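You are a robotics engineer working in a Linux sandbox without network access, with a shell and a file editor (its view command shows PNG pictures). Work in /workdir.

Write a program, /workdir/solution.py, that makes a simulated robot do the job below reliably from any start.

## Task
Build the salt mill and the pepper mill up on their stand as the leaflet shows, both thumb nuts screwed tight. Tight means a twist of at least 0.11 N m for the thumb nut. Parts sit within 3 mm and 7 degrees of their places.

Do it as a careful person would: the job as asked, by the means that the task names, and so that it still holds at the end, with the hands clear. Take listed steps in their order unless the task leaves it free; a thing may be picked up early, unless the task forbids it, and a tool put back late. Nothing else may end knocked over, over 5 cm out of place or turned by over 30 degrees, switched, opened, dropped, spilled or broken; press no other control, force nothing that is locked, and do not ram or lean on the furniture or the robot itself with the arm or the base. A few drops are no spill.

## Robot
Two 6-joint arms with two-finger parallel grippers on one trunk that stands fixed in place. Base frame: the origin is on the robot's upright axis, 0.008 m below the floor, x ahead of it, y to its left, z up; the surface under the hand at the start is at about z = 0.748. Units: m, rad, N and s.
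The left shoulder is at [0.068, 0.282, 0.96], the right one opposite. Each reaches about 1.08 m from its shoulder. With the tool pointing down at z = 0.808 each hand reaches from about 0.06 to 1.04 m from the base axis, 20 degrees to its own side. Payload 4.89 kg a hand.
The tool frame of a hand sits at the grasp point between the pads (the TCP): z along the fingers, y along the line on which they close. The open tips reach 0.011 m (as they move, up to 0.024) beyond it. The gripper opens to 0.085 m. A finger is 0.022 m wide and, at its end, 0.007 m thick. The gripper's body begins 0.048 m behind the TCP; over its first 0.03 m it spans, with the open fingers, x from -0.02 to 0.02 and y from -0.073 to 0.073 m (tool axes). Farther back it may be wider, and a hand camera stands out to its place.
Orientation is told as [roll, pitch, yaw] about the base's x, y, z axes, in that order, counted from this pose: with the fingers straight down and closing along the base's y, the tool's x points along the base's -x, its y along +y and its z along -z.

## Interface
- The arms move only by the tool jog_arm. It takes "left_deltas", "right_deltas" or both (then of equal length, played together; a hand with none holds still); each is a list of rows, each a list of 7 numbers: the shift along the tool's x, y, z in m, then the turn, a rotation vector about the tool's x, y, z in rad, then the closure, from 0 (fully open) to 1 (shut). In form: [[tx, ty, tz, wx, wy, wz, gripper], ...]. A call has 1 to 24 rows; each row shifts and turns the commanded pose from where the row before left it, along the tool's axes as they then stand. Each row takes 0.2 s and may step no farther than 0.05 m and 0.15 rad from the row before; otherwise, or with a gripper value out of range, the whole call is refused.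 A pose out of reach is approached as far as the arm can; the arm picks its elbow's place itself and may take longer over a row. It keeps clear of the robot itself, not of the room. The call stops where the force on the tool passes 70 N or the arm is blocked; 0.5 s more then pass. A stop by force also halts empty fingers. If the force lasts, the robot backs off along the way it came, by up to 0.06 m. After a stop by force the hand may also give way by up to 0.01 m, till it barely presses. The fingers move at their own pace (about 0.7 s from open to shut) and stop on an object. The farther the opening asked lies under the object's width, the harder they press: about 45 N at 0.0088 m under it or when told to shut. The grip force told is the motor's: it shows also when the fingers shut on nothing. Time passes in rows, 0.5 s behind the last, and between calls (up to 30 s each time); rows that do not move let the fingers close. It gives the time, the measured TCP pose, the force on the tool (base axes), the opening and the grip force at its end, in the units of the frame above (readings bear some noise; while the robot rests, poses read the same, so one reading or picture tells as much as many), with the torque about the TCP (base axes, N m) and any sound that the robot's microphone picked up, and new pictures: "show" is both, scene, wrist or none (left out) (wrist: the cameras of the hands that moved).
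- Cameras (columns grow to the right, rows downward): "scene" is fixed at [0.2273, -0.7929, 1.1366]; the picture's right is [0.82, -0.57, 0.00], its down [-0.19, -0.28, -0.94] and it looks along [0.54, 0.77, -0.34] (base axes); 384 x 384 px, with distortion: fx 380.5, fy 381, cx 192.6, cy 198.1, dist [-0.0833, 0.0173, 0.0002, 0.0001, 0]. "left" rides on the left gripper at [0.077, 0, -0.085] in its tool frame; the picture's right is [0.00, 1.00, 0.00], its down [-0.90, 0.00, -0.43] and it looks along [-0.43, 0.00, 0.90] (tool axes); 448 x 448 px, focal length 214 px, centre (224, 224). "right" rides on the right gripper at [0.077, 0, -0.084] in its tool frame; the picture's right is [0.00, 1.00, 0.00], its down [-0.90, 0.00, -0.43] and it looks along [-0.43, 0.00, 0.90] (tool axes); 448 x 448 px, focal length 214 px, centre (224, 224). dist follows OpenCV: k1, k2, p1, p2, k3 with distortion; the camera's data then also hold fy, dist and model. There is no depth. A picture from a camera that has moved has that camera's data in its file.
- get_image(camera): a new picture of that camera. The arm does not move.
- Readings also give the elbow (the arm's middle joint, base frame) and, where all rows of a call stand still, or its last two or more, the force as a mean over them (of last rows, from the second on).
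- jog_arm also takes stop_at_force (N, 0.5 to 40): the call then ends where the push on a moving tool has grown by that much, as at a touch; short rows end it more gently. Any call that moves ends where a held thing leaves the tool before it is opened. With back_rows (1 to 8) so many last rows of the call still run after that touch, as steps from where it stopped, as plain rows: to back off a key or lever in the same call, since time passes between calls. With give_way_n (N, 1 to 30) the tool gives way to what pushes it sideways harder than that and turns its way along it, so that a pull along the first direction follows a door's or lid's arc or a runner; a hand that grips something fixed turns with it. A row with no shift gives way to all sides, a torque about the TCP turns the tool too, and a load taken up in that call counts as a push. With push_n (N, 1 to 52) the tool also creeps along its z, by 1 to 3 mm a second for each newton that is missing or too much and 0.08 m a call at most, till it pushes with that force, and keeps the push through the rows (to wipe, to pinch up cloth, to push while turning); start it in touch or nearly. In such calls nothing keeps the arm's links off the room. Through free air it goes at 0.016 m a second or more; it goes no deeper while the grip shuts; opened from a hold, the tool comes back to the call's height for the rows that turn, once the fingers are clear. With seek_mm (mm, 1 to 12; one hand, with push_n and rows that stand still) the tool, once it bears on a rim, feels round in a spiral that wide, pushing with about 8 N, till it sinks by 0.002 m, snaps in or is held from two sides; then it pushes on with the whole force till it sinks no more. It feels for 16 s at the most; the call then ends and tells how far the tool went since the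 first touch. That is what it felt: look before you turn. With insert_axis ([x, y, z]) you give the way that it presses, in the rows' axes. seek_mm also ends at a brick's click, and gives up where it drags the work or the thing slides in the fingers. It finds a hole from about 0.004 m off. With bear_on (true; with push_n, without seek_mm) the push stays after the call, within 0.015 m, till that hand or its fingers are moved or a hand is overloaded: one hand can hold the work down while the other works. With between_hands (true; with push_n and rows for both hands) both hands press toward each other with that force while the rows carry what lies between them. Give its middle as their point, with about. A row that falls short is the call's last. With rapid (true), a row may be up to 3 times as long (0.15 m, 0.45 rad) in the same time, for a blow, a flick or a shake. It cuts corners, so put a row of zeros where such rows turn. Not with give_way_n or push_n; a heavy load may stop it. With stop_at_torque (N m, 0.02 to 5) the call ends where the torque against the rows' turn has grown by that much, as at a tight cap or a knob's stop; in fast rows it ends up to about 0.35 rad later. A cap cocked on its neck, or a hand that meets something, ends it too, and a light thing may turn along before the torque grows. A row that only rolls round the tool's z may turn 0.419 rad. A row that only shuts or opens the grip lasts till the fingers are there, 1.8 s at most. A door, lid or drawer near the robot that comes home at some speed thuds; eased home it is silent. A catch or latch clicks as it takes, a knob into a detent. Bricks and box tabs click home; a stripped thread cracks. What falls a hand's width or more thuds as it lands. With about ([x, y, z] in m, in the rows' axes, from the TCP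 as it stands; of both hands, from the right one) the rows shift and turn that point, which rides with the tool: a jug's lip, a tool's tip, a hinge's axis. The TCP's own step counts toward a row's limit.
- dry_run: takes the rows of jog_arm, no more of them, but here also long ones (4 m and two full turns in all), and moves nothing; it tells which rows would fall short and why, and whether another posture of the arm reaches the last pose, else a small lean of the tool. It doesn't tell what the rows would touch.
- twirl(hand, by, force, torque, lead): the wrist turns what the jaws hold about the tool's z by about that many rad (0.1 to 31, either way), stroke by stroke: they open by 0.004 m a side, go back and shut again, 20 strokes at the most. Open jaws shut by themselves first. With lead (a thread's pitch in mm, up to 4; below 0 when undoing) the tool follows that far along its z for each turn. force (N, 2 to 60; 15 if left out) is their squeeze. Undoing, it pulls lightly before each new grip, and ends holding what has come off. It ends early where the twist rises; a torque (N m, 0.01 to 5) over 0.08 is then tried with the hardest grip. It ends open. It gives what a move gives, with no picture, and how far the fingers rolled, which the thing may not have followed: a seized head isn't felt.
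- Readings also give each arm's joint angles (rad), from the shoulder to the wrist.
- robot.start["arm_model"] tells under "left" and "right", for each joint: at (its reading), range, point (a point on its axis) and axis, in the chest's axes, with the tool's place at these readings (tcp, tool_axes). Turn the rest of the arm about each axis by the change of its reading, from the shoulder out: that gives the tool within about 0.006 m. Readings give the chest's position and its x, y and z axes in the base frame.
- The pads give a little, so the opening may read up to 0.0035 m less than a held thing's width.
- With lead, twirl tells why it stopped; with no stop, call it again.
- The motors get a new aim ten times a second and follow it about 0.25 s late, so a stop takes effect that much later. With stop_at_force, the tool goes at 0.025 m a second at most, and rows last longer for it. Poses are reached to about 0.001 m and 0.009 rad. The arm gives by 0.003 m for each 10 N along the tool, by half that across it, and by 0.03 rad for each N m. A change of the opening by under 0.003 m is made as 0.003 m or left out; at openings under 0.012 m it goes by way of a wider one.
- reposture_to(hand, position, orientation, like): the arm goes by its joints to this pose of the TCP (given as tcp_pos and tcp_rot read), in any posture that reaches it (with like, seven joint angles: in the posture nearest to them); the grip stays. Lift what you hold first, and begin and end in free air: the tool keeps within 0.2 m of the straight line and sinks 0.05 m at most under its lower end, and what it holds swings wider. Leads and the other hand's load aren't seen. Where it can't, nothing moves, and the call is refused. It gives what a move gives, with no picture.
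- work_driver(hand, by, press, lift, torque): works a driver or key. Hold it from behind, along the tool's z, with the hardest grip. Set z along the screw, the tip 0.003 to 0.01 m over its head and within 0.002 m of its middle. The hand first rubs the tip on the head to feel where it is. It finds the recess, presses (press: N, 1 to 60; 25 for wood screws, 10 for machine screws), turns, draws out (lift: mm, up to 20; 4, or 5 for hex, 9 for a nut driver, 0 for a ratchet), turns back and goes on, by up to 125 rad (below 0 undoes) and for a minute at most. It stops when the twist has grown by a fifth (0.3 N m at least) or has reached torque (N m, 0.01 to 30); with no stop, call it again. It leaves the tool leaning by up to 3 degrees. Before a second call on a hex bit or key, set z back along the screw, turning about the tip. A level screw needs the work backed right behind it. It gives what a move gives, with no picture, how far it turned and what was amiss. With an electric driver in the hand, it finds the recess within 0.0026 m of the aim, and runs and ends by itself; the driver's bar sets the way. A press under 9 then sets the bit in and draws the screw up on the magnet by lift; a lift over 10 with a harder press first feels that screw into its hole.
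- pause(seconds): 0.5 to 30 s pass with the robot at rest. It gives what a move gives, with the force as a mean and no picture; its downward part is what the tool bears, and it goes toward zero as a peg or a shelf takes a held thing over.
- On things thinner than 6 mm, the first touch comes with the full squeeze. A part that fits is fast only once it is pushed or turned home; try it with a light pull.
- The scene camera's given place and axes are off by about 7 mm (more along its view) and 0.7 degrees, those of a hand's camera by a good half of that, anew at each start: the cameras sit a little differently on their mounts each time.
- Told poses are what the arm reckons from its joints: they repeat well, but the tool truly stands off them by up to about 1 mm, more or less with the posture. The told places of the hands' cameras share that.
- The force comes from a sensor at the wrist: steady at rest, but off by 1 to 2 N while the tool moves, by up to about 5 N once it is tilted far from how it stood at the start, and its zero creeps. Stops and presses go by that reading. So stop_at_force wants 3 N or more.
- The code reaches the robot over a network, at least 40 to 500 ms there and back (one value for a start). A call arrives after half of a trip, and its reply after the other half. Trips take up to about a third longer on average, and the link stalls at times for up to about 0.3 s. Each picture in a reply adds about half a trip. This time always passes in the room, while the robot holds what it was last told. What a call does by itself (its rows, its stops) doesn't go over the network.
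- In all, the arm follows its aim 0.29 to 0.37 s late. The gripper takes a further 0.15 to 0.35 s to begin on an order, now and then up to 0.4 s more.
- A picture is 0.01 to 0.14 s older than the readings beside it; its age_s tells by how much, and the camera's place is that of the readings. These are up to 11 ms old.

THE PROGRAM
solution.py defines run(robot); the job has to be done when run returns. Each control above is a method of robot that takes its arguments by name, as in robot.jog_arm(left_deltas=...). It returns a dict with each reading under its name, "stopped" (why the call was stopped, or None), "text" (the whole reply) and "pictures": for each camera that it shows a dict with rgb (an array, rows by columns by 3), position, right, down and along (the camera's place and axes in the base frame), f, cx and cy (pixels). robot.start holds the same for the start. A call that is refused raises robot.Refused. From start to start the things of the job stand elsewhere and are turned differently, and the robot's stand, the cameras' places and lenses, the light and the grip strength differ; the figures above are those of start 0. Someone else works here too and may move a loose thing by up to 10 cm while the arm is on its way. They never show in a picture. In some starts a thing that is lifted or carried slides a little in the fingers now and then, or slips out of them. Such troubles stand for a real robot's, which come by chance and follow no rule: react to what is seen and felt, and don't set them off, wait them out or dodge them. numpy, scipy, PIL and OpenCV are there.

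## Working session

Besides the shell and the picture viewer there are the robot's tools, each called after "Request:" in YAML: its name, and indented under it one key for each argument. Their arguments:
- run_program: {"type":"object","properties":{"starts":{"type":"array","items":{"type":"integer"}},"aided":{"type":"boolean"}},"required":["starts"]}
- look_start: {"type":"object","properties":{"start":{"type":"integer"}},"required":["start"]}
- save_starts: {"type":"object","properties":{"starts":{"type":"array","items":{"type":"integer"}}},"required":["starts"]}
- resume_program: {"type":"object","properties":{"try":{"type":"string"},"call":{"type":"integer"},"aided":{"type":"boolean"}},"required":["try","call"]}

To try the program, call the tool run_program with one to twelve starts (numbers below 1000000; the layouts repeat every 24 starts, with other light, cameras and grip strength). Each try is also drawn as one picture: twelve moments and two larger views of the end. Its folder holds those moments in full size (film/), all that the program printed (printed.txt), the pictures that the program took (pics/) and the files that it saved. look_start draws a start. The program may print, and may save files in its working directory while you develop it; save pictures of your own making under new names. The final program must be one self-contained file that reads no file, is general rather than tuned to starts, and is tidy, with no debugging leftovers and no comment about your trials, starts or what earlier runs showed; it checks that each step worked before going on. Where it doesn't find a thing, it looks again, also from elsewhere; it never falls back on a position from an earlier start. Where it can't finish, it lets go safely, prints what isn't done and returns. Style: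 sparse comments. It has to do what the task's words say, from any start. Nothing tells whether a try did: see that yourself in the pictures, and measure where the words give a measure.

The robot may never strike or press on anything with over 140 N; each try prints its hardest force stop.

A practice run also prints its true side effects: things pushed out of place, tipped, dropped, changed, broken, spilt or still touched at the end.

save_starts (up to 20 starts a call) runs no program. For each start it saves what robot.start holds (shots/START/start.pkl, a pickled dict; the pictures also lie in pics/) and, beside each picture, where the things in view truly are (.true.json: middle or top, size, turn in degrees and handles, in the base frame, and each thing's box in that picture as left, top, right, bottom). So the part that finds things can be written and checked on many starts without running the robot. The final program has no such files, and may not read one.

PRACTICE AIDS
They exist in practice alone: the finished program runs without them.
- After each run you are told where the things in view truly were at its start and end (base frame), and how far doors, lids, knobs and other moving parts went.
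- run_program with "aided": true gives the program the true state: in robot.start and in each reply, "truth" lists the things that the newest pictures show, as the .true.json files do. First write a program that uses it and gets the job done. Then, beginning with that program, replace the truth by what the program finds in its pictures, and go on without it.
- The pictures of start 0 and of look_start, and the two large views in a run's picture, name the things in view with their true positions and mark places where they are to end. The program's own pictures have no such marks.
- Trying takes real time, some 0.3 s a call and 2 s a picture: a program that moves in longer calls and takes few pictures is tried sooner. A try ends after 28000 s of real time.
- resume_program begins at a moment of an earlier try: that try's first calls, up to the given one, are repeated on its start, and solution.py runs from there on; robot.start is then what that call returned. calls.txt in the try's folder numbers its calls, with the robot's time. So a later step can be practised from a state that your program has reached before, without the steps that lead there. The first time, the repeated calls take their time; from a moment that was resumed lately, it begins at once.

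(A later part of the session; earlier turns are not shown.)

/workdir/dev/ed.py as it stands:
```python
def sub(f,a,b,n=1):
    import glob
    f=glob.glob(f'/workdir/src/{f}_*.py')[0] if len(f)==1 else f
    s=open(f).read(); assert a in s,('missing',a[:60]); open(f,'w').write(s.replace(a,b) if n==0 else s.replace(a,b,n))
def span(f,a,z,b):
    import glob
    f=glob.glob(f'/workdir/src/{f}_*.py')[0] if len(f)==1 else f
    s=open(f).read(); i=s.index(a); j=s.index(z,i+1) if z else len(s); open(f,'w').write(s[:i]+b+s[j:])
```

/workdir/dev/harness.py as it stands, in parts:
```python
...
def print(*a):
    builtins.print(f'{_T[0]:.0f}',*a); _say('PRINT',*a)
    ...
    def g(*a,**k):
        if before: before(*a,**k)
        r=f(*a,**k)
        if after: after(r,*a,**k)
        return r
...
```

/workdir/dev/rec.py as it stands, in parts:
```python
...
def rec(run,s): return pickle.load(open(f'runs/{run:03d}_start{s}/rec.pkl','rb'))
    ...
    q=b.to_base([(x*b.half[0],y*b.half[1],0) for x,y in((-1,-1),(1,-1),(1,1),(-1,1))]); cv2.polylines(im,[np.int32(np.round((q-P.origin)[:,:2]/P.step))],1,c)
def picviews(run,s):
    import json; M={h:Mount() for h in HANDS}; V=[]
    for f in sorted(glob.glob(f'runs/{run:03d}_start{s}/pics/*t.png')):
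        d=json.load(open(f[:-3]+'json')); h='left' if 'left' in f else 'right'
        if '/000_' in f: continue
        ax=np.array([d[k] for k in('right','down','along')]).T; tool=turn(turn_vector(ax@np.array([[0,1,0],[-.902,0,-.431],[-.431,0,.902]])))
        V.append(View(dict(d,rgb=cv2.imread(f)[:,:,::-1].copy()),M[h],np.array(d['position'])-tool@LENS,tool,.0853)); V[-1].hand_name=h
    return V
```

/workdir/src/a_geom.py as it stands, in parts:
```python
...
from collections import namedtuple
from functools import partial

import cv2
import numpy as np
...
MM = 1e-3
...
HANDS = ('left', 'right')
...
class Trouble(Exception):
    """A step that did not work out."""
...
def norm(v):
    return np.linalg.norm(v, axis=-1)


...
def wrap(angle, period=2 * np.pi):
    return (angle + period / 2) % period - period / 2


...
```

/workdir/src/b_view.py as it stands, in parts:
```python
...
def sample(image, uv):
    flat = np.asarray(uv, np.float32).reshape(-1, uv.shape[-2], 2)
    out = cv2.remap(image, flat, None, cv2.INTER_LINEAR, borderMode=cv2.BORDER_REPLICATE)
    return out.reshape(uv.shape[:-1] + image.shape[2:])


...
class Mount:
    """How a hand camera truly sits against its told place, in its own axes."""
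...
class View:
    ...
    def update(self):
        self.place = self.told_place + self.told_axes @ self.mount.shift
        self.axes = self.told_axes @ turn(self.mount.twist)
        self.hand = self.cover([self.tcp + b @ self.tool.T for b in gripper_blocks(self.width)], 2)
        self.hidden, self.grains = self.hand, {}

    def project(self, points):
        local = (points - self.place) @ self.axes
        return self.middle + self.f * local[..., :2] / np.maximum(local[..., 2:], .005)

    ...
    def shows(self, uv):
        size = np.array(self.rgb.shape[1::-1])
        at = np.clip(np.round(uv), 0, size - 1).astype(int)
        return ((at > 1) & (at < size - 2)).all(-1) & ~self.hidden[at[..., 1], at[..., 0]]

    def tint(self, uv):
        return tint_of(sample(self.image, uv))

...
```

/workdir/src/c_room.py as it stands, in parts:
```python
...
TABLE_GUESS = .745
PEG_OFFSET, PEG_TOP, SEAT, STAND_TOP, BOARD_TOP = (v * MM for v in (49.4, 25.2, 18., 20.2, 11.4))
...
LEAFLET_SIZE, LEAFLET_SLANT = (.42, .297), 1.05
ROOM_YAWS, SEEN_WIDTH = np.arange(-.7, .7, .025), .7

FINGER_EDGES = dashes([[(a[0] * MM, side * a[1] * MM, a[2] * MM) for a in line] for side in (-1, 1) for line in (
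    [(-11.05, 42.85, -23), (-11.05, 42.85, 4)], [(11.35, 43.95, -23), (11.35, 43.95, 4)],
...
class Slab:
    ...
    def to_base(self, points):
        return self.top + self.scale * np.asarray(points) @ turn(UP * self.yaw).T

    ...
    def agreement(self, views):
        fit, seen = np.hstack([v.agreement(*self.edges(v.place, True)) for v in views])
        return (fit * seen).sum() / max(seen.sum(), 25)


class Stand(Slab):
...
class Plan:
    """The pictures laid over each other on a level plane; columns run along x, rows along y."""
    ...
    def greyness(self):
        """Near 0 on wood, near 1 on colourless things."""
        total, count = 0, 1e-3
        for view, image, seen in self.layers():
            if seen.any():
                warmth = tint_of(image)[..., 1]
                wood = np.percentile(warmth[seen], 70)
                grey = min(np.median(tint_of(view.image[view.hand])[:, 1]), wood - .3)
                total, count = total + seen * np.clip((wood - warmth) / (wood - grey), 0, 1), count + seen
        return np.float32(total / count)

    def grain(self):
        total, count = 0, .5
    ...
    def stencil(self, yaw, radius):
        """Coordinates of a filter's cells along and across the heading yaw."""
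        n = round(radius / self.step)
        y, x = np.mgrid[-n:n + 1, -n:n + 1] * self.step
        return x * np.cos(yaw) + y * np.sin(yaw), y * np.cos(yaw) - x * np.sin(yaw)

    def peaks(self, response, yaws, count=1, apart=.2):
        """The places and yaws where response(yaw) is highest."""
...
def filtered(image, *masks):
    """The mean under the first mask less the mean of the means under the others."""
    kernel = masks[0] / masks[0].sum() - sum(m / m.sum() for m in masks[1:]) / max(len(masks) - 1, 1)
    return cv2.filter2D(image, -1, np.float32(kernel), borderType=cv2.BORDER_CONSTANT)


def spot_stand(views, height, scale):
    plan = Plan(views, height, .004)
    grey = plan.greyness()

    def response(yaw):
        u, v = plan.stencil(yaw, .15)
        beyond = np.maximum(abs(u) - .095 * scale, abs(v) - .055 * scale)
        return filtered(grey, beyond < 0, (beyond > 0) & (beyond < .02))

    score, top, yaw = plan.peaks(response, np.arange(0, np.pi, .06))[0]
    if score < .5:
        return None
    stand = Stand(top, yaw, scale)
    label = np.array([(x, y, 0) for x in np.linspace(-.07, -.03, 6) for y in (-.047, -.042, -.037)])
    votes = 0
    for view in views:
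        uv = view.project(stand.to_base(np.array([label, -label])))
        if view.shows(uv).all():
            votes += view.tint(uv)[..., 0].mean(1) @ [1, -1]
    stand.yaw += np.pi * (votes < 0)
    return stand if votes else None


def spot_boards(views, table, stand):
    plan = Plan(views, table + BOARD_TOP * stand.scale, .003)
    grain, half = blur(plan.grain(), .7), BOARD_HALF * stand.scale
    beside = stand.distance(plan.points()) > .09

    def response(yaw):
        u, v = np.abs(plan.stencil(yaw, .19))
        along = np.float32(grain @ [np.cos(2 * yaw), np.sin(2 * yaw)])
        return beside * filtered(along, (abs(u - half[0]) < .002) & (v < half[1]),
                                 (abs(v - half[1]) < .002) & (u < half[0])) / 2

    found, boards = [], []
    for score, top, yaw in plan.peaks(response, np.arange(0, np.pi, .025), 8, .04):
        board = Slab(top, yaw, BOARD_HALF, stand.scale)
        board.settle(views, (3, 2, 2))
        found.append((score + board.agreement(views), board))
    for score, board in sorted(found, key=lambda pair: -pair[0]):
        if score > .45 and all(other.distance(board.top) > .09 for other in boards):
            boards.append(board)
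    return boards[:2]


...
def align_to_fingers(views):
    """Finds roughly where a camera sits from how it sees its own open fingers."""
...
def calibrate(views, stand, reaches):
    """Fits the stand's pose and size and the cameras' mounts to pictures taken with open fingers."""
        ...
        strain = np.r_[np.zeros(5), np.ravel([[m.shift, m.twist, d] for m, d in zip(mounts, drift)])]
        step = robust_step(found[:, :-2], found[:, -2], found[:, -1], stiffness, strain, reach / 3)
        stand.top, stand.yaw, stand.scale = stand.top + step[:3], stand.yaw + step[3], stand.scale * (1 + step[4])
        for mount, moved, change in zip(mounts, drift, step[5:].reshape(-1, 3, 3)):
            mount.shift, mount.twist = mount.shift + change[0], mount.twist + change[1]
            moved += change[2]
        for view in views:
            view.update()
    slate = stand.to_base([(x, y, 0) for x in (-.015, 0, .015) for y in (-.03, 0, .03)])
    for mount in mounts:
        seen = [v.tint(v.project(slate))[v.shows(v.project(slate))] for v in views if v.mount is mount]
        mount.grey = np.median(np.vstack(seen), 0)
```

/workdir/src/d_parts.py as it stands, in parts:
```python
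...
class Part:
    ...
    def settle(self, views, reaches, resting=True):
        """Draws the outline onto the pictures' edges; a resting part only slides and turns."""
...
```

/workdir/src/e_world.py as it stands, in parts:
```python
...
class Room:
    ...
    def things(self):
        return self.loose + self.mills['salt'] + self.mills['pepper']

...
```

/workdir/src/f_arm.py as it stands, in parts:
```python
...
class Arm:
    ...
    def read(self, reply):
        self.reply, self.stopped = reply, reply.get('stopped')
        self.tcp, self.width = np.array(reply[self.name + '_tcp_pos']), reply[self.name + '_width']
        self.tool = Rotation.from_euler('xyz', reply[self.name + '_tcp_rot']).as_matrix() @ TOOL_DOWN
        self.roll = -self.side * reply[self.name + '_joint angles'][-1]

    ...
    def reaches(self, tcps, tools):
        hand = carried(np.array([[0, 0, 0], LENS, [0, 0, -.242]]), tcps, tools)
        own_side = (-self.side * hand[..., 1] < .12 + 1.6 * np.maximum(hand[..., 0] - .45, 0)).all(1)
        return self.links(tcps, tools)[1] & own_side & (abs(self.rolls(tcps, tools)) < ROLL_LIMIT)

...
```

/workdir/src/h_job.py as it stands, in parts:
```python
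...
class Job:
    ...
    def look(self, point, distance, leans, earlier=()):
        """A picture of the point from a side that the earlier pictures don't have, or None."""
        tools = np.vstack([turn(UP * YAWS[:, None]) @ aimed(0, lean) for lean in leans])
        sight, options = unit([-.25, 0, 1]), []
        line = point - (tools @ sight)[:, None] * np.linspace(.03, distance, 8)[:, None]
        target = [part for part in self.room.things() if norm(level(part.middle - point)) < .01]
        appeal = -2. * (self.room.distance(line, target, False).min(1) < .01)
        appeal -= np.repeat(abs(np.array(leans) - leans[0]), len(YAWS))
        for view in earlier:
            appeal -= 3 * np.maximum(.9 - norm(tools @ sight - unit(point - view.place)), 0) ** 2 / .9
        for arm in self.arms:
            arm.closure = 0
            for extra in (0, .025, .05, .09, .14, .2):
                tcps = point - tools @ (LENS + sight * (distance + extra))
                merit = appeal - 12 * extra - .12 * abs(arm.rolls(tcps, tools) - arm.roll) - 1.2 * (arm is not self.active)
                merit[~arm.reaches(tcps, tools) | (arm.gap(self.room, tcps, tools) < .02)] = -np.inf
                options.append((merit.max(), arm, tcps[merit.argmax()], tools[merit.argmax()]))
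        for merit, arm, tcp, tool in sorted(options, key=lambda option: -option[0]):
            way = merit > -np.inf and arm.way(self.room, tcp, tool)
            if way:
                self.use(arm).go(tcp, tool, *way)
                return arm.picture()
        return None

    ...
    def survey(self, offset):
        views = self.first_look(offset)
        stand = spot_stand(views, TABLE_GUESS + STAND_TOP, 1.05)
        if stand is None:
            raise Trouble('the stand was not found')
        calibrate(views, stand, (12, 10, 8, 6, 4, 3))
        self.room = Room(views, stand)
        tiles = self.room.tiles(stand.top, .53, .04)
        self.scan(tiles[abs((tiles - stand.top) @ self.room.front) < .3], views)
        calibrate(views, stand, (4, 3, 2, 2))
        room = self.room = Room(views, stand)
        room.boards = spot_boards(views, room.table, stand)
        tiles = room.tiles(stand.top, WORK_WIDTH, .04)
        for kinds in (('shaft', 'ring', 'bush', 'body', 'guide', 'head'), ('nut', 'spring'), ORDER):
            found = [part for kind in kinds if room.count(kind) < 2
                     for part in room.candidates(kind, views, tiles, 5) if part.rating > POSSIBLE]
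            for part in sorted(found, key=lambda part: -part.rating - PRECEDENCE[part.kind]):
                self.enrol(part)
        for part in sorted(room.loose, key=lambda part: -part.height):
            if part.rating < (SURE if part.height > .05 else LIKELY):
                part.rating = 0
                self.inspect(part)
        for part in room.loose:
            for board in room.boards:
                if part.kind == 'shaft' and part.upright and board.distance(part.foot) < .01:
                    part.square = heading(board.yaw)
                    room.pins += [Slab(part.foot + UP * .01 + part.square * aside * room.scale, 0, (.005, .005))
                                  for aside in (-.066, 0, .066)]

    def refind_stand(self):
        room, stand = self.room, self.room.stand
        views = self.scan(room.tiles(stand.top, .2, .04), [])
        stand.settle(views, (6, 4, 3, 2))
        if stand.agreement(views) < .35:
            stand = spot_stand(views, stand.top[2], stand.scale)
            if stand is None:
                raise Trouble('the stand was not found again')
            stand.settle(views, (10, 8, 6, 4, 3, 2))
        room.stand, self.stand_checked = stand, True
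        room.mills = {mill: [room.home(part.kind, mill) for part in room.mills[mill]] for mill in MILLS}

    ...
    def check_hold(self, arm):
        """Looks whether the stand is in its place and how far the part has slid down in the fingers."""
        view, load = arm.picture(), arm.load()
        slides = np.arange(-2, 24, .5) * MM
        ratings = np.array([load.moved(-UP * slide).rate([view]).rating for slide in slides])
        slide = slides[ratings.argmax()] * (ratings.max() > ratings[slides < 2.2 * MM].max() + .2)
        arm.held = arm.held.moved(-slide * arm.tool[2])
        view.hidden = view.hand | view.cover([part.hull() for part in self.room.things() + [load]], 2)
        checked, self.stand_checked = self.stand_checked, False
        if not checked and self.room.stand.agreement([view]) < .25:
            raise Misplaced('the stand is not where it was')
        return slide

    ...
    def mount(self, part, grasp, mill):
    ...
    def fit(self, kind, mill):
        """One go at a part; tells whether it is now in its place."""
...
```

View /workdir/m.png

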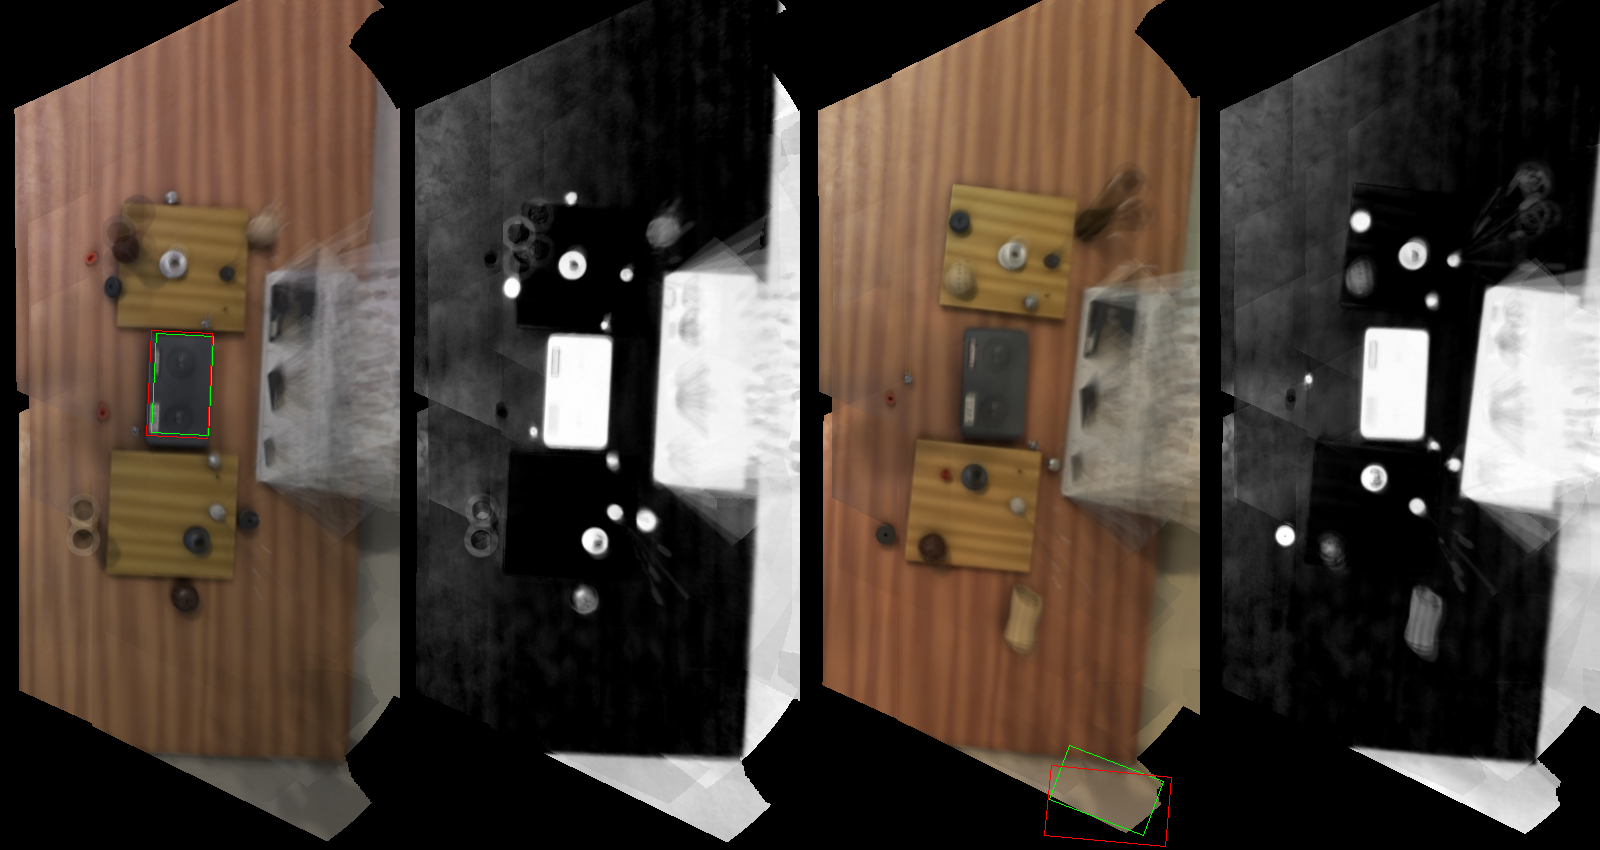

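```bash
cd /workdir && export OMP_NUM_THREADS=1 && echo "st at hold (percentiles per run):" && for f in runs/01[6-9]_*/log.txt runs/021_*/log.txt; do python3 - $f <<'E'
import sys,re,numpy as np
t=open(sys.argv[1]).read()
st=[float(x) for x in re.findall(r' st(-?[\d.]+)$',t,re.M)]
k=None;S=[]
for l in t.split('\n'):
    if ' FIT ' in l: k=l.split()[2]
    if 'seated' in l and k=='shaft': S.append(float(re.findall(r'\[(.*?)\]',l)[0].split()[2]))
sv=re.findall(r'survey \[(.*?)\] \S+ (\S+)',t)
print(sys.argv[1][5:-8],sv[-1:],np.round(np.percentile(st,[0,25,50,100]),2) if st else '',st[:2],S)
E
done
```

```text
st at hold (percentiles per run):
016_start0 [(' 752.4 -100.9  769.4', '1.067')]  [] [0.1, 0.1]
016_start1 [('608.4  17.  762.6', '1.046')]  [] [0.3, 0.5]
016_start10 [('688.4 -33.7 758.7', '1.118')]  [] [0.2, 0.3]
016_start11 [('703.1 -56.1 763.3', '1.081')]  [] [-0.0, -4.1]
016_start15 [('672.8 101.9 749.9', '0.997')]  [] [0.0, 0.1]
016_start16 [('728.9  -6.4 766.1', '0.977')]  [] []
016_start19 [('768.3 -60.6 760.1', '1.121')]  [] [-0.2, 0.1]
016_start2 [(' 745.2 -127.2  764. ', '1.035')]  [] [0.3, 0.1]
016_start21 [('682.9  75.6 755.5', '1.034')]  [] [0.1, -0.1]
016_start3 []  [] []
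016_start5 [('693.1 -20.5 766.2', '1.01')]  [] []
016_start8 [('687.5 -33.6 772. ', '1.12')]  [] [0.0, 0.3]
017_start25 [('607.5  16.7 762.9', '1.046')] [0.78 0.84 0.85 0.88] [0.85, 0.84] [-0.0, 0.2]
017_start27 [('758.8 -19.8 760.3', '1.067')] [0.87 0.89 0.91 0.93] [0.92, 0.91] [0.3, 0.1]
017_start32 [('687.8 -33.3 772.1', '1.12')] [0.86 0.87 0.88 0.9 ] [0.9, 0.87] [0.3, 0.1]
017_start34 [('690.2 -33.6 759. ', '1.123')] [0.81 0.84 0.84 0.89] [0.89, 0.83] [0.1, 0.1]
017_start35 [('705.  -56.1 763.3', '1.085')] [0.79 0.85 0.86 0.88] [0.88, 0.85] [0.0, -0.5]
017_start37 [('647.3 225.2 769.8', '1.064')] [0.83 0.86 0.9  0.93] [0.93, 0.88] [0.3, 0.3, -0.1]
017_start39 [('672.3 102.3 749.5', '1.0')] [0.77 0.78 0.83 0.84] [0.84, 0.83] [-0.0, 0.1]
017_start40 [('729.8  -5.3 765.4', '0.978')] [0.76 0.81 0.83 0.86] [0.85, 0.85] [0.2, -0.2]
017_start42 [('696.  -70.4 765. ', '1.035')] [0.77 0.79 0.82 0.88] [0.88, 0.87] [0.3, 0.3]
017_start43 [('768.3 -59.4 760.1', '1.121')] [0.88 0.9  0.91 0.92] [0.91, 0.9] [0.1, 0.3]
017_start45 [('683.1  77.1 755.9', '1.034')] [0.74 0.79 0.79 0.9 ] [0.79, 0.88] [0.3, 0.5]
018_start28 [(' 703.8 -114.5  767.5', '1.021')] [0.73 0.75 0.79 0.86] [0.8, 0.79] [0.1, 0.2]
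018_start30 [('657.  -17.3 769.4', '1.139')] [0.86 0.88 0.9  0.93] [0.92, 0.91] [-0.3, 0.2]
018_start31 [('771.5  -4.5 769.9', '1.095')] [0.72 0.8  0.86 0.91] [0.89, 0.89] [-0.0, -0.0]
018_start32 [('687.6 -32.9 771.9', '1.12')] [0.85 0.87 0.88 0.92] [0.88, 0.87] [0.0, -0.3]
018_start33 [('766.7  10.6 758. ', '1.004')] [0.73 0.81 0.85 0.87] [0.85, 0.85] [0.2, 0.6]
018_start34 [('689.9 -33.5 758.8', '1.124')] [0.77 0.84 0.85 0.9 ] [0.85, 0.86] [-0.2, 0.1]
018_start36 [('714.6 -64.9 765.8', '1.093')] [0.68 0.83 0.86 0.9 ] [0.88, 0.9] [0.2, -0.1]
018_start38 [('653.   -3.8 763.8', '1.016')] [0.84 0.86 0.88 0.92] [0.9, 0.91] [-0.1, 0.4]
018_start41 [('674.2 -78.  769.8', '1.024')] [0.79 0.84 0.86 0.89] [0.86, 0.89] [0.1, 0.2]
018_start43 [('768.3 -59.2 760.1', '1.121')] [0.83 0.9  0.9  0.92] [0.91, 0.9] [0.1, 0.0]
018_start44 [('635.7 -57.2 769.2', '1.104')] [0.85 0.88 0.89 0.92] [0.88, 0.9] [2.7, 0.3]
018_start47 [('794.1  56.5 751.2', '1.013')] [0.82 0.86 0.86 0.9 ] [0.9, 0.87] [0.2, 0.1]
019_start48 [(' 752.7 -100.2  769. ', '1.069')] [0.82 0.9  0.9  0.92] [0.92, 0.89] [-0.1, 0.0]
019_start49 [('607.9  17.2 762.5', '1.046')] [0.81 0.9  0.91 0.93] [0.91, 0.9] [-0.1, -0.0]
019_start50 [(' 745.3 -126.8  764.3', '1.035')] [0.7  0.82 0.85 0.89] [0.87, 0.89] [-0.0, -0.1]
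019_start51 [('759.5 -20.2 760.5', '1.067')] [0.84 0.89 0.9  0.92] [0.92, 0.91] [0.3, -0.0]
019_start53 [('694.3 -20.9 766.2', '1.01')] [0.65 0.75 0.87 0.89] [0.89, 0.89] [-0.2, -0.2]
019_start59 [('703.4 -55.9 763.8', '1.082')] [0.76 0.83 0.86 0.91] [0.86, 0.9] [0.1, 0.2]
019_start61 [('647.9 226.8 769.7', '1.066')] [0.8  0.84 0.85 0.9 ] [0.9, 0.88] [-0.0, 0.3]
019_start63 [('672.6 102.7 749.8', '1.0')] [0.67 0.71 0.73 0.8 ] [0.73, 0.71] [0.3, 0.2]
019_start65 [('674.9 -78.2 770.2', '1.023')] [0.82 0.87 0.88 0.91] [0.87, 0.87] [-0.1, -0.2, -0.2]
019_start66 [('694.8 -70.2 764.9', '1.033')] [0.78 0.84 0.87 0.91] [0.88, 0.89] [-0.0, -0.1]
019_start69 [('683.   76.7 756.2', '1.035')] [0.79 0.84 0.86 0.88] [0.86, 0.88] [-0.1, -0.0]
019_start70 [('793.7 -50.3 763.8', '1.047')] [0.69 0.75 0.84 0.92] [0.89, 0.82] [2.1, -0.0]
021_start75 [('759.  -20.  760.2', '1.066')] [0.7  0.81 0.84 0.9 ] [0.81, 0.86] [0.1, 0.2]
021_start76 [(' 702.7 -113.7  767.5', '1.02')] [0.73 0.82 0.86 0.89] [0.86, 0.88] [0.1, 0.1]
021_start78 [('656.6  -6.6 765.4', '1.126')] [0.23 0.4  0.47 0.6 ] [0.35, 0.44] [2.8, 2.8, 3.0]
021_start79 [('770.7  -5.2 769.3', '1.095')] [0.82 0.87 0.89 0.92] [0.91, 0.88] [0.1, 1.4, 1.4]
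021_start80 [('688.3 -33.5 772.3', '1.121')] [0.76 0.82 0.88 0.94] [0.9, 0.86] [-0.1, 0.0]
021_start81 [('766.9   9.6 758.2', '1.002')] [0.76 0.88 0.89 0.92] [0.87, 0.9] [-0.0, -0.2]
021_start82 [('688.9 -34.9 758.9', '1.119')] [0.77 0.83 0.86 0.9 ] [0.87, 0.85] [-0.3, 0.2]
021_start84 [('713.4 -64.2 765.3', '1.093')] [0.78 0.82 0.84 0.89] [0.85, 0.87] [-0.1, -0.2]
021_start86 [('652.8  -4.2 763.9', '1.014')] [0.71 0.76 0.8  0.89] [0.84, 0.84] [-0.2, 0.1]
021_start87 [('673.4 102.1 750.2', '0.998')] [0.71 0.82 0.84 0.89] [0.88, 0.83] [0.2, 0.0]
021_start88 [('728.9  -6.  765.9', '0.977')] [0.73 0.79 0.82 0.88] [0.79, 0.87] [0.2, 0.2]
021_start90 [('695.1 -70.8 764.6', '1.034')] [0.73 0.82 0.84 0.9 ] [0.84, 0.85] [-0.0, 0.2]
```

```bash
cd /workdir && export OMP_NUM_THREADS=1 && cp -r src bak/src021 && cat dev/ed.py && PYTHONPATH=dev python3 - <<'E'
from ed import *
s=open('src/c_room.py').read()
a=s.index('def spot_stand'); b=s.index('def spot_boards')
s=s[:a]+'''def spot_stand(views, height):
    """The stand's rough pose and size: a grey oblong amid wood, with its bright label on the salt side."""
    plan = Plan(views, height, .004)
    grey, seen = plan.greyness()

    def response(scale, yaw):
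        u, v = plan.stencil(yaw, .165)
        beyond = np.maximum(abs(u) - .095 * scale, abs(v) - .055 * scale) - .002
        return filtered(grey, beyond < 0) + filtered(seen - grey, (beyond > 0) & (beyond < .016)) - 1

    score, top, yaw, scale = max(((*plan.peaks(partial(response, scale), np.arange(0, np.pi, .06))[0], scale)
                                  for scale in np.arange(.9, 1.25, .04)), key=lambda peak: peak[0])
    if score < .5:
        raise Trouble('the stand was not found')
    stand = Stand(top, yaw, scale)
    label = np.array([(x, y, 0) for x in np.linspace(-.07, -.03, 6) for y in (-.047, -.042, -.037)])
    votes = 0
    for view in views:
        uv = view.project(stand.to_base(np.array([label, -label])))
        if view.shows(uv).all():
            votes += view.tint(uv)[..., 0].mean(1) @ [1, -1]
    stand.yaw += np.pi * (votes < 0)
    stand.score, stand.votes = score, votes
    return stand


'''+s[b:]
s=s.replace('''        """Near 0 on wood, near 1 on colourless things."""''','''        """Near 0 on wood, near 1 on colourless things; and 1 wherever a picture reaches."""''')
s=s.replace('''        return np.float32(total / count)

    def grain''','''        return np.float32(total / count), np.float32(count > 1)

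    def grain''')
open('src/c_room.py','w').write(s)
s=open('src/e_world.py').read()
s=s.replace('grey = plan.greyness()','grey, _ = plan.greyness()')
open('src/e_world.py','w').write(s)
E
cat > dev/st2.py <<'E'
exec(open('dev/rec.py').read())
import re
L=sorted(glob.glob('runs/01[7-9]_*/log.txt')+glob.glob('runs/021_*/log.txt'))
T={}
for f in L:
    m=re.findall(r'survey \[(.*?)\] (\S+) (\S+)',open(f).read()); s=int(f.split('start')[1][:-8])
    if s!=78: T[s%24]=(np.array(m[-1][0].split(),float)*MM,float(m[-1][1]),float(m[-1][2]))
for f in L[int(sys.argv[1])::2]:
    run,s=int(f[5:8]),int(f.split('start')[1][:-8])
    V=picviews(run,s,14); top,yaw,sc=T[s%24]
    for h in HANDS: align_to_fingers([v for v in V if v.hand_name==h])
    M={v.mount:(v.mount.shift,v.mount.twist) for v in V}; out=[]
    for dz in (0,-.015,.015):
        def reset():
            for m in M: m.shift,m.twist=M[m]
            for v in V: v.update()
        reset(); t0=time.time(); g=spot_stand(V,TABLE_GUESS+STAND_TOP+dz)
        if dz==0: out.append(f'{time.time()-t0:.1f}s sc{g.score:.2f} v{abs(g.votes):.1f} {np.round((g.top-top)*1e3)} {g.scale-sc:+.2f} |')
        for R in ((6,5,4,3,3),(12,10,8,6,4,3)):
            reset(); st=copy.deepcopy(g); calibrate(V,st,R); out.append(f'{st.agreement(V):.2f}/{norm(st.top-top)*1e3:.0f}'+('!' if abs(wrap(st.yaw-np.radians(yaw)))>.1 else ''))
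        out.append('|')
    print(run,s,*out,flush=True)
E
sed -i 's/^def picviews(run,s):/def picviews(run,s,n=999):/; s/        if .\/000_. in f: continue/        if "\/000_" in f or len(V)>=n: continue/' dev/rec.py
(timeout 570 python3 dev/st2.py 0 > /tmp/a.txt 2>&1 &  timeout 570 python3 dev/st2.py 1 > /tmp/b.txt 2>&1; wait); cat /tmp/a.txt /tmp/b.txt
```

```text
def sub(f,a,b,n=1):
    import glob
    f=glob.glob(f'/workdir/src/{f}_*.py')[0] if len(f)==1 else f
    s=open(f).read(); assert a in s,('missing',a[:60]); open(f,'w').write(s.replace(a,b) if n==0 else s.replace(a,b,n))
def span(f,a,z,b):
    import glob
    f=glob.glob(f'/workdir/src/{f}_*.py')[0] if len(f)==1 else f
    s=open(f).read(); i=s.index(a); j=s.index(z,i+1) if z else len(s); open(f,'w').write(s[:i]+b+s[j:])
17 25 4.4s sc0.75 v4.4 [-4. -1.  3.] +0.01 | 0.82/2 0.82/2 | 0.82/2 0.82/2 | 0.82/2 0.82/2 |
17 32 4.4s sc0.81 v4.5 [-4.  1. -7.] +0.02 | 0.87/2 0.87/2 | 0.87/2 0.87/2 | 0.87/2 0.87/2 |
17 35 4.4s sc0.77 v6.7 [-3. -0.  1.] +0.02 | 0.81/1 0.81/1 | 0.81/1 0.81/1 | 0.45/14 0.81/1 |
17 39 4.3s sc0.68 v3.5 [-9. -2. 15.] +0.02 | 0.81/2 0.81/2 | 0.81/2 0.81/2 | 0.81/2 0.81/2 |
17 42 4.5s sc0.78 v5.3 [-3.  3.  1.] +0.03 | 0.81/0 0.81/0 | 0.81/0 0.81/0 | 0.81/0 0.81/0 |
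17 45 4.3s sc0.75 v6.3 [-3. -1.  9.] +0.03 | 0.83/0 0.83/0 | 0.83/0 0.83/0 | 0.47/16 0.83/0 |
18 30 4.5s sc0.76 v5.4 [-1. -3. -4.] +0.00 | 0.89/1 0.89/1 | 0.89/1 0.89/1 | 0.65/4 0.84/3 |
18 32 4.5s sc0.81 v4.5 [-4.  1. -7.] +0.02 | 0.87/2 0.87/2 | 0.87/2 0.87/2 | 0.87/2 0.87/2 |
18 34 4.4s sc0.76 v6.2 [-5.  3.  6.] +0.02 | 0.82/2 0.82/2 | 0.82/2 0.82/2 | 0.50/14 0.82/2 |
18 38 4.6s sc0.77 v5.8 [-5.  0.  1.] +0.05 | 0.85/0 0.85/0 | 0.85/0 0.85/0 | 0.85/0 0.85/0 |
18 43 4.7s sc0.74 v1.3 [-8. -1.  5.] +0.06 | 0.72/4 0.84/2 | 0.86/1 0.83/2 | 0.76/4 0.85/2 |
18 47 4.6s sc0.63 v6.6 [-10.  -1.  14.] +0.01 | 0.83/1 0.83/1 | 0.83/1 0.83/1 | 0.71/8 0.83/1 |
19 49 4.8s sc0.76 v4.8 [-4. -1.  3.] +0.01 | 0.88/1 0.88/1 | 0.88/1 0.88/1 | 0.88/1 0.88/1 |
19 51 4.6s sc0.79 v5.1 [-7. -0.  5.] +0.03 | 0.85/1 0.85/1 | 0.85/1 0.85/1 | 0.85/1 0.85/1 |
19 59 4.8s sc0.75 v7.1 [-3. -0.  1.] +0.02 | 0.84/1 0.84/1 | 0.84/1 0.84/1 | 0.45/5 0.84/1 |
19 63 4.6s sc0.67 v4.4 [-9. -2. 15.] +0.02 | 0.77/1 0.77/1 | 0.77/1 0.76/1 | 0.19/21! 0.76/1 |
19 66 4.8s sc0.72 v4.2 [-3.  3.  1.] +0.03 | 0.86/1 0.86/1 | 0.86/1 0.86/1 | 0.64/2 0.86/1 |
19 70 4.6s sc0.73 v5.2 [-6.  2.  1.] +0.05 | 0.81/1 0.81/1 | 0.81/1 0.81/1 | 0.81/1 0.81/1 |
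21 76 4.5s sc0.80 v4.5 [-3.  2. -2.] +0.04 | 0.82/1 0.82/1 | 0.82/1 0.82/1 | 0.82/1 0.82/1 |
21 79 4.5s sc0.77 v5.8 [ 1. -3. -4.] +0.05 | 0.80/0 0.80/0 | 0.80/0 0.80/0 | 0.80/0 0.80/0 |
21 81 4.4s sc0.71 v6.8 [-7. -2.  7.] +0.02 | 0.82/2 0.82/2 | 0.82/2 0.82/2 | 0.60/6 0.82/2 |
21 84 4.4s sc0.79 v8.2 [-1.  0. -0.] +0.05 | 0.82/0 0.82/0 | 0.82/0 0.82/0 | 0.82/0 0.82/0 |
21 87 4.3s sc0.69 v3.6 [-9. -2. 15.] +0.02 | 0.81/1 0.81/1 | 0.81/1 0.81/1 | 0.66/2 0.81/1 |
21 90 4.2s sc0.78 v5.9 [-3.  3.  1.] +0.03 | 0.81/1 0.81/1 | 0.81/1 0.81/1 | 0.81/1 0.81/1 |
17 27 4.4s sc0.77 v4.7 [-7. -0.  5.] +0.03 | 0.85/1 0.85/1 | 0.85/1 0.85/1 | 0.85/1 0.85/1 |
17 34 4.4s sc0.76 v6.2 [-5.  3.  6.] +0.02 | 0.82/2 0.82/2 | 0.82/2 0.82/2 | 0.50/15 0.82/2 |
17 37 4.3s sc0.82 v4.5 [ 0. -7. -5.] +0.03 | 0.86/1 0.70/4 | 0.75/4 0.70/5 | 0.86/1 0.72/2 |
17 40 4.3s sc0.73 v6.6 [-1.  2. -1.] +0.04 | 0.78/1 0.78/1 | 0.78/1 0.78/1 | 0.78/1 0.78/1 |
17 43 4.5s sc0.74 v1.2 [-8. -1.  5.] +0.06 | 0.72/4 0.72/4 | 0.86/1 0.84/2 | 0.76/3 0.85/2 |
18 28 4.4s sc0.74 v4.9 [ 1. -2. -2.] +0.04 | 0.79/1 0.79/1 | 0.79/1 0.79/1 | 0.79/1 0.79/1 |
18 31 4.5s sc0.78 v5.6 [ 1.  1. -4.] +0.05 | 0.79/0 0.79/0 | 0.79/0 0.79/0 | 0.68/9 0.79/1 |
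18 33 4.4s sc0.68 v6.5 [-11.  -2.   7.] +0.02 | 0.79/1 0.79/1 | 0.79/1 0.79/1 | 0.62/6 0.79/1 |
18 36 4.4s sc0.74 v6.0 [-1.  0. -0.] +0.05 | 0.85/1 0.85/1 | 0.85/1 0.85/1 | 0.85/1 0.85/1 |
18 41 4.6s sc0.83 v4.8 [ 1. -2. -5.] +0.04 | 0.82/1 0.82/1 | 0.82/1 0.82/1 | 0.82/1 0.82/1 |
18 44 4.7s sc0.86 v5.1 [ 0. -3. -4.] +0.04 | 0.87/0 0.87/0 | 0.87/0 0.87/0 | 0.87/0 0.87/0 |
19 48 4.6s sc0.84 v5.9 [-1.  0. -4.] +0.03 | 0.85/1 0.85/1 | 0.85/1 0.85/1 | 0.85/1 0.85/1 |
19 50 4.8s sc0.75 v5.5 [-1.  3.  1.] +0.03 | 0.82/1 0.82/1 | 0.82/1 0.82/1 | 0.82/1 0.82/1 |
19 53 4.7s sc0.79 v5.8 [-2.  1. -1.] +0.05 | 0.83/2 0.83/2 | 0.53/5 0.43/8 | 0.83/2 0.83/2 |
19 61 4.7s sc0.81 v4.5 [ 0. -3. -5.] +0.03 | 0.83/1 0.68/3 | 0.74/3 0.68/3 | 0.85/0 0.85/0 |
19 65 4.7s sc0.79 v3.1 [ 1. -2. -5.] +0.04 | 0.86/1 0.86/0 | 0.46/9 0.86/0 | 0.86/1 0.86/0 |
19 69 4.8s sc0.74 v4.4 [-7. -1.  9.] +0.03 | 0.86/0 0.86/0 | 0.86/0 0.86/0 | 0.72/3 0.86/0 |
21 75 4.6s sc0.74 v6.1 [-7.  4.  5.] +0.03 | 0.84/1 0.84/1 | 0.84/1 0.84/1 | 0.72/6 0.84/1 |
21 78 4.3s sc0.80 v4.1 [-1. -3. -4.] +0.04 | 0.86/1 0.86/1 | 0.86/1 0.86/1 | 0.86/1 0.85/0 |
21 80 4.5s sc0.79 v4.8 [-0. -3. -7.] +0.06 | 0.84/1 0.84/1 | 0.64/4 0.58/6 | 0.84/1 0.84/1 |
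21 82 4.5s sc0.75 v6.2 [-5. -1.  6.] +0.02 | 0.77/2 0.77/2 | 0.77/2 0.77/2 | 0.47/13 0.77/2 |
21 86 4.4s sc0.69 v7.0 [-1.  0.  1.] +0.01 | 0.80/1 0.76/2 | 0.80/1 0.79/1 | 0.46/9 0.76/2 |
21 88 4.3s sc0.78 v6.2 [-1. -2. -1.] +0.04 | 0.76/0 0.76/1 | 0.76/0 0.76/0 | 0.76/0 0.76/1 |
```

```bash
cd /workdir && export OMP_NUM_THREADS=1 && cat > dev/st3.py <<'E'
exec(open('dev/rec.py').read())
rows=[]
for run,s in ((18,43),(19,61),(19,65)):
    V=picviews(run,s,26)
    for h in HANDS: align_to_fingers([v for v in V if v.hand_name==h])
    st=spot_stand(V[:14],TABLE_GUESS+STAND_TOP-.005*(s==43)); t0=time.time(); calibrate(V[:14],st,(6,5,4,3,3)); print(time.time()-t0); calibrate(V,st,(4,3,2,2)); print(st.agreement(V))
    g=np.stack(np.meshgrid(np.arange(-.11,.11,.0012),np.arange(.07,-.07,-.0012),[0]),-1)[:,:,0]
    I=[np.uint8(sample(v.image,v.project(st.to_base(g))))[:,:,::-1] for v in V if v.shows(v.project(st.top))]
    I=(I+[I[0]*0]*16)[:16]; rows+=[np.hstack(I[:8]),np.hstack(I[8:])]
cv2.imwrite('m.png',np.vstack(rows))
E
python3 dev/st3.py
```

```text
0.1321241855621338
0.8291563253227727
0.12686395645141602
0.7951182478880803
0.13129973411560059
0.8355458460969711
```

View /workdir/m.png

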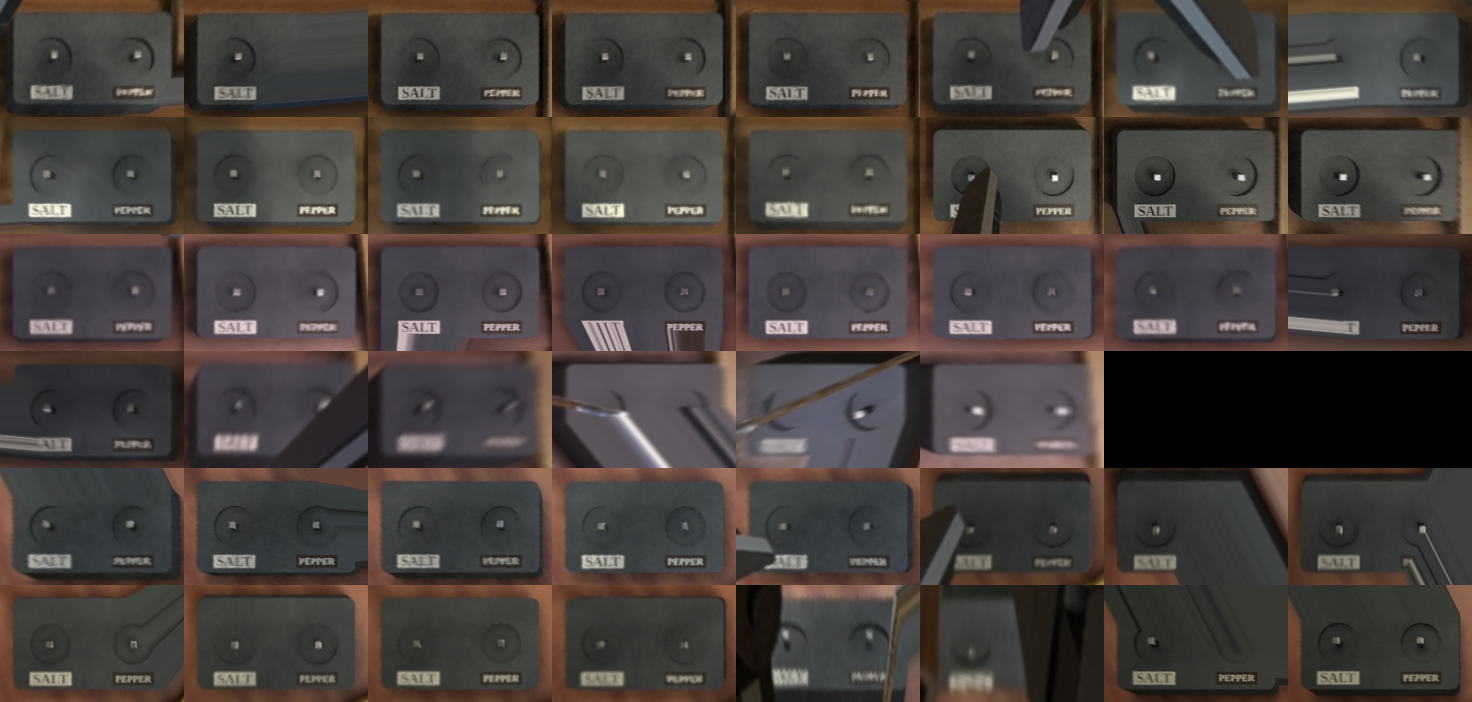

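```bash
cd /workdir && export OMP_NUM_THREADS=1 && PYTHONPATH=dev python3 - <<'E'
from ed import *
span('c','def spot_stand','def spot_boards','''def spot_stand(views, height, scales):
    """The grey oblong amid wood that is most like the stand, both ways round."""
    plan = Plan(views, height, .004)
    grey, seen = plan.greyness()

    def response(scale, yaw):
        u, v = plan.stencil(yaw, .165)
        beyond = np.maximum(abs(u) - .095 * scale, abs(v) - .055 * scale) - .004
        return filtered(grey, beyond < 0) + filtered(seen - grey, (beyond > 0) & (beyond < .016))

    peaks = [(*plan.peaks(partial(response, scale), np.arange(0, np.pi, .06))[0], scale) for scale in scales]
    _, top, yaw, scale = max(peaks, key=lambda peak: peak[0])
    return [Stand(top, yaw + half_turn, scale) for half_turn in (0, np.pi)]


''')
span('c','    slate = stand.to_base(',None,'''

def remount(views, settings):
    for view in views:
        view.mount.shift, view.mount.twist = settings[view.mount]
        view.update()


def find_stand(views):
    """Fits the stand and the cameras' mounts from several first guesses, and keeps the best fit."""
    def settings():
        return {view.mount: (view.mount.shift, view.mount.twist) for view in views}

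    first, fits = settings(), []
    roughs = spot_stand(views, TABLE_GUESS + STAND_TOP, np.arange(.9, 1.25, .05))
    sight = np.mean([view.place for view in views], 0) - roughs[0].top
    for rough, rise, reach in product(roughs, np.arange(-.028, .021, .008), (5, 8, 12)):
        stand = Stand(rough.top + sight * rise / sight[2], rough.yaw, rough.scale * (1 - rise / sight[2]))
        remount(views, first)
        calibrate(views, stand, np.linspace(reach, 3, 6).round())
        fits.append((stand.agreement(views), stand, settings()))
    agreement, stand, best = max(fits, key=lambda fit: fit[0])
    if agreement < STAND_MATCH:
        raise Trouble('the stand was not found')
    remount(views, best)
    stand.fits = [f[0] for f in fits]
    return stand


def balance_colours(views, stand):
    slate = stand.to_base([(x, y, 0) for x in (-.015, 0, .015) for y in (-.03, 0, .03)])
    for mount in {view.mount for view in views}:
        seen = np.vstack([v.tint(v.project(slate))[v.shows(v.project(slate))] for v in views if v.mount is mount])
        if not len(seen):
            raise Trouble('one of the cameras has not seen the stand')
        mount.grey = np.median(seen, 0)


''')
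sub('c',"ROOM_YAWS, SEEN_WIDTH = np.arange(-.7, .7, .025), .7\n","ROOM_YAWS, SEEN_WIDTH = np.arange(-.7, .7, .025), .7\nSTAND_MATCH = .6\n")
sub('a',"from functools import partial\n","from functools import partial\nfrom itertools import product\n")
sub('h','''        stand = spot_stand(views, TABLE_GUESS + STAND_TOP, 1.05)
        if stand is None:
            raise Trouble('the stand was not found')
        calibrate(views, stand, (12, 10, 8, 6, 4, 3))
''','''        stand = find_stand(views)
''')
sub('h','''        calibrate(views, stand, (4, 3, 2, 2))
''','''        calibrate(views, stand, (4, 3, 2, 2))
        balance_colours(views, stand)
''')
sub('h','''        for arm in self.arms:
            for x, y, lean in''','''        for arm in self.arms:
            arm.mount = Mount()
            for x, y, lean in''')
span('h','''        stand.settle(views, (6, 4, 3, 2))
''','''        room.mills = {mill: [room.home''','''        guesses = [stand, *spot_stand(views, stand.top[2], [stand.scale])]
        for guess in guesses:
            guess.settle(views, (6, 4, 3, 2))
        room.stand, self.stand_checked = max(guesses, key=lambda guess: guess.agreement(views)), True
''')
sub('h',"self.room.stand.agreement([view]) < .25","self.room.stand.agreement([view]) < .8 * STAND_MATCH")
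E
grep -n "mount.grey\|\.grey" src/*.py
cat > dev/st2.py <<'E'
exec(open('dev/rec.py').read())
import re
L=sorted(glob.glob('runs/01[7-9]_*/log.txt')+glob.glob('runs/021_*/log.txt'))
T={}
for f in L:
    m=re.findall(r'survey \[(.*?)\] (\S+) (\S+)',open(f).read()); s=int(f.split('start')[1][:-8])
    if s!=78: T[s%24]=(np.array(m[-1][0].split(),float)*MM,float(m[-1][1]),float(m[-1][2]))
for f in L[int(sys.argv[1])::2]:
    run,s=int(f[5:8]),int(f.split('start')[1][:-8])
    V=picviews(run,s,14); top,yaw,sc=T[s%24]
    for h in HANDS: align_to_fingers([v for v in V if v.hand_name==h])
    t0=time.time(); st=find_stand(V); F=np.array(st.fits).reshape(2,-1)
    print(run,s,f'{time.time()-t0:.0f}s {st.agreement(V):.2f} flip{F.max(1).min():.2f} n{(F>F.max()-.01).sum()} e{norm(st.top-top)*1e3:.1f} {st.scale-sc:+.3f} {np.degrees(wrap(st.yaw-np.radians(yaw))):.1f}',flush=True)
E
(timeout 570 python3 dev/st2.py 0 > /tmp/a.txt 2>&1 &  timeout 570 python3 dev/st2.py 1 > /tmp/b.txt 2>&1; wait); paste /tmp/a.txt /tmp/b.txt
```

```text
src/b_view.py:71:        self.shift, self.twist, self.grey = np.zeros(3), np.zeros(3), np.zeros(3)
src/c_room.py:163:    grey, seen = plan.greyness()
src/c_room.py:317:        mount.grey = np.median(seen, 0)
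src/d_parts.py:193:                tints.append(np.median(view.tint(uv)[view.shows(uv)], 0) - view.mount.grey)
src/e_world.py:16:        grey, _ = plan.greyness()
Traceback (most recent call last):	Traceback (most recent call last):
  File "/workdir/dev/st2.py", line 12, in <module>	  File "/workdir/dev/st2.py", line 12, in <module>
    t0=time.time(); st=find_stand(V); F=np.array(st.fits).reshape(2,-1)	    t0=time.time(); st=find_stand(V); F=np.array(st.fits).reshape(2,-1)
  File "<string>", line 577, in find_stand	  File "<string>", line 577, in find_stand
  File "<string>", line 538, in calibrate	  File "<string>", line 538, in calibrate
  File "<string>", line 345, in edges	  File "<string>", line 345, in edges
TypeError: can't multiply sequence by non-int of type 'numpy.bool'	TypeError: can't multiply sequence by non-int of type 'numpy.bool'
```

```bash
cd /workdir && export OMP_NUM_THREADS=1 && sed -i 's/np.linspace(reach, 3, 6).round())/np.linspace(reach, 3, 6).round().tolist())/' src/c_room.py
(timeout 570 python3 dev/st2.py 0 > /tmp/a.txt 2>&1 &  timeout 570 python3 dev/st2.py 1 > /tmp/b.txt 2>&1; wait); paste /tmp/a.txt /tmp/b.txt
```

```text
17 25 27s 0.82 flip0.47 n21 e1.5 -0.000 -0.1	17 27 26s 0.85 flip0.58 n21 e0.9 +0.000 0.0
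17 32 27s 0.87 flip0.52 n21 e1.7 -0.001 0.0	17 34 27s 0.82 flip0.55 n21 e1.9 +0.003 0.1
17 35 27s 0.81 flip0.51 n21 e1.2 +0.002 0.0	17 37 27s 0.86 flip0.49 n15 e1.3 -0.003 -0.1
17 39 27s 0.81 flip0.46 n19 e2.0 +0.002 -0.0	17 40 26s 0.78 flip0.45 n15 e0.7 -0.001 0.1
17 42 26s 0.81 flip0.51 n20 e0.2 -0.000 -0.0	17 43 26s 0.86 flip0.57 n14 e1.1 -0.001 -0.1
17 45 26s 0.83 flip0.50 n21 e0.4 -0.002 0.0	18 28 26s 0.79 flip0.46 n16 e1.3 -0.001 -0.1
18 30 27s 0.89 flip0.51 n16 e1.3 +0.000 0.0	18 31 26s 0.79 flip0.51 n17 e0.3 -0.000 -0.0
18 32 27s 0.87 flip0.52 n21 e1.7 -0.001 0.0	18 33 26s 0.79 flip0.47 n13 e1.3 +0.001 -0.1
18 34 27s 0.82 flip0.55 n21 e1.7 +0.004 0.1	18 36 26s 0.85 flip0.47 n20 e0.9 -0.002 0.0
18 38 27s 0.85 flip0.52 n21 e0.5 +0.001 0.0	18 41 27s 0.82 flip0.45 n20 e1.2 +0.000 0.0
18 43 27s 0.86 flip0.57 n16 e0.9 -0.001 -0.1	18 44 27s 0.87 flip0.49 n21 e0.5 -0.000 -0.0
18 47 27s 0.83 flip0.45 n20 e1.4 -0.003 0.0	19 48 27s 0.86 flip0.56 n21 e1.2 -0.003 -0.0
19 49 29s 0.88 flip0.51 n21 e0.6 -0.000 -0.0	19 50 28s 0.82 flip0.55 n21 e0.7 -0.000 -0.1
19 51 29s 0.85 flip0.61 n21 e0.7 +0.001 -0.0	19 53 29s 0.83 flip0.52 n20 e1.5 -0.001 0.1
19 59 28s 0.84 flip0.49 n21 e1.1 -0.000 0.0	19 61 28s 0.85 flip0.47 n12 e0.2 -0.001 -0.1
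19 63 29s 0.77 flip0.42 n20 e1.4 +0.001 0.1	19 65 28s 0.86 flip0.47 n18 e0.4 -0.001 0.0
19 66 28s 0.86 flip0.50 n20 e1.2 -0.001 -0.1	19 69 28s 0.86 flip0.51 n21 e0.2 -0.001 0.1
19 70 27s 0.81 flip0.48 n19 e0.6 +0.000 -0.1	21 75 26s 0.84 flip0.58 n21 e1.0 -0.000 -0.0
21 76 27s 0.82 flip0.51 n17 e0.8 -0.000 -0.0	21 78 27s 0.86 flip0.49 n19 e0.9 +0.001 0.0
21 79 27s 0.80 flip0.56 n21 e0.4 -0.001 0.0	21 80 26s 0.84 flip0.50 n21 e1.4 -0.000 -0.0
```

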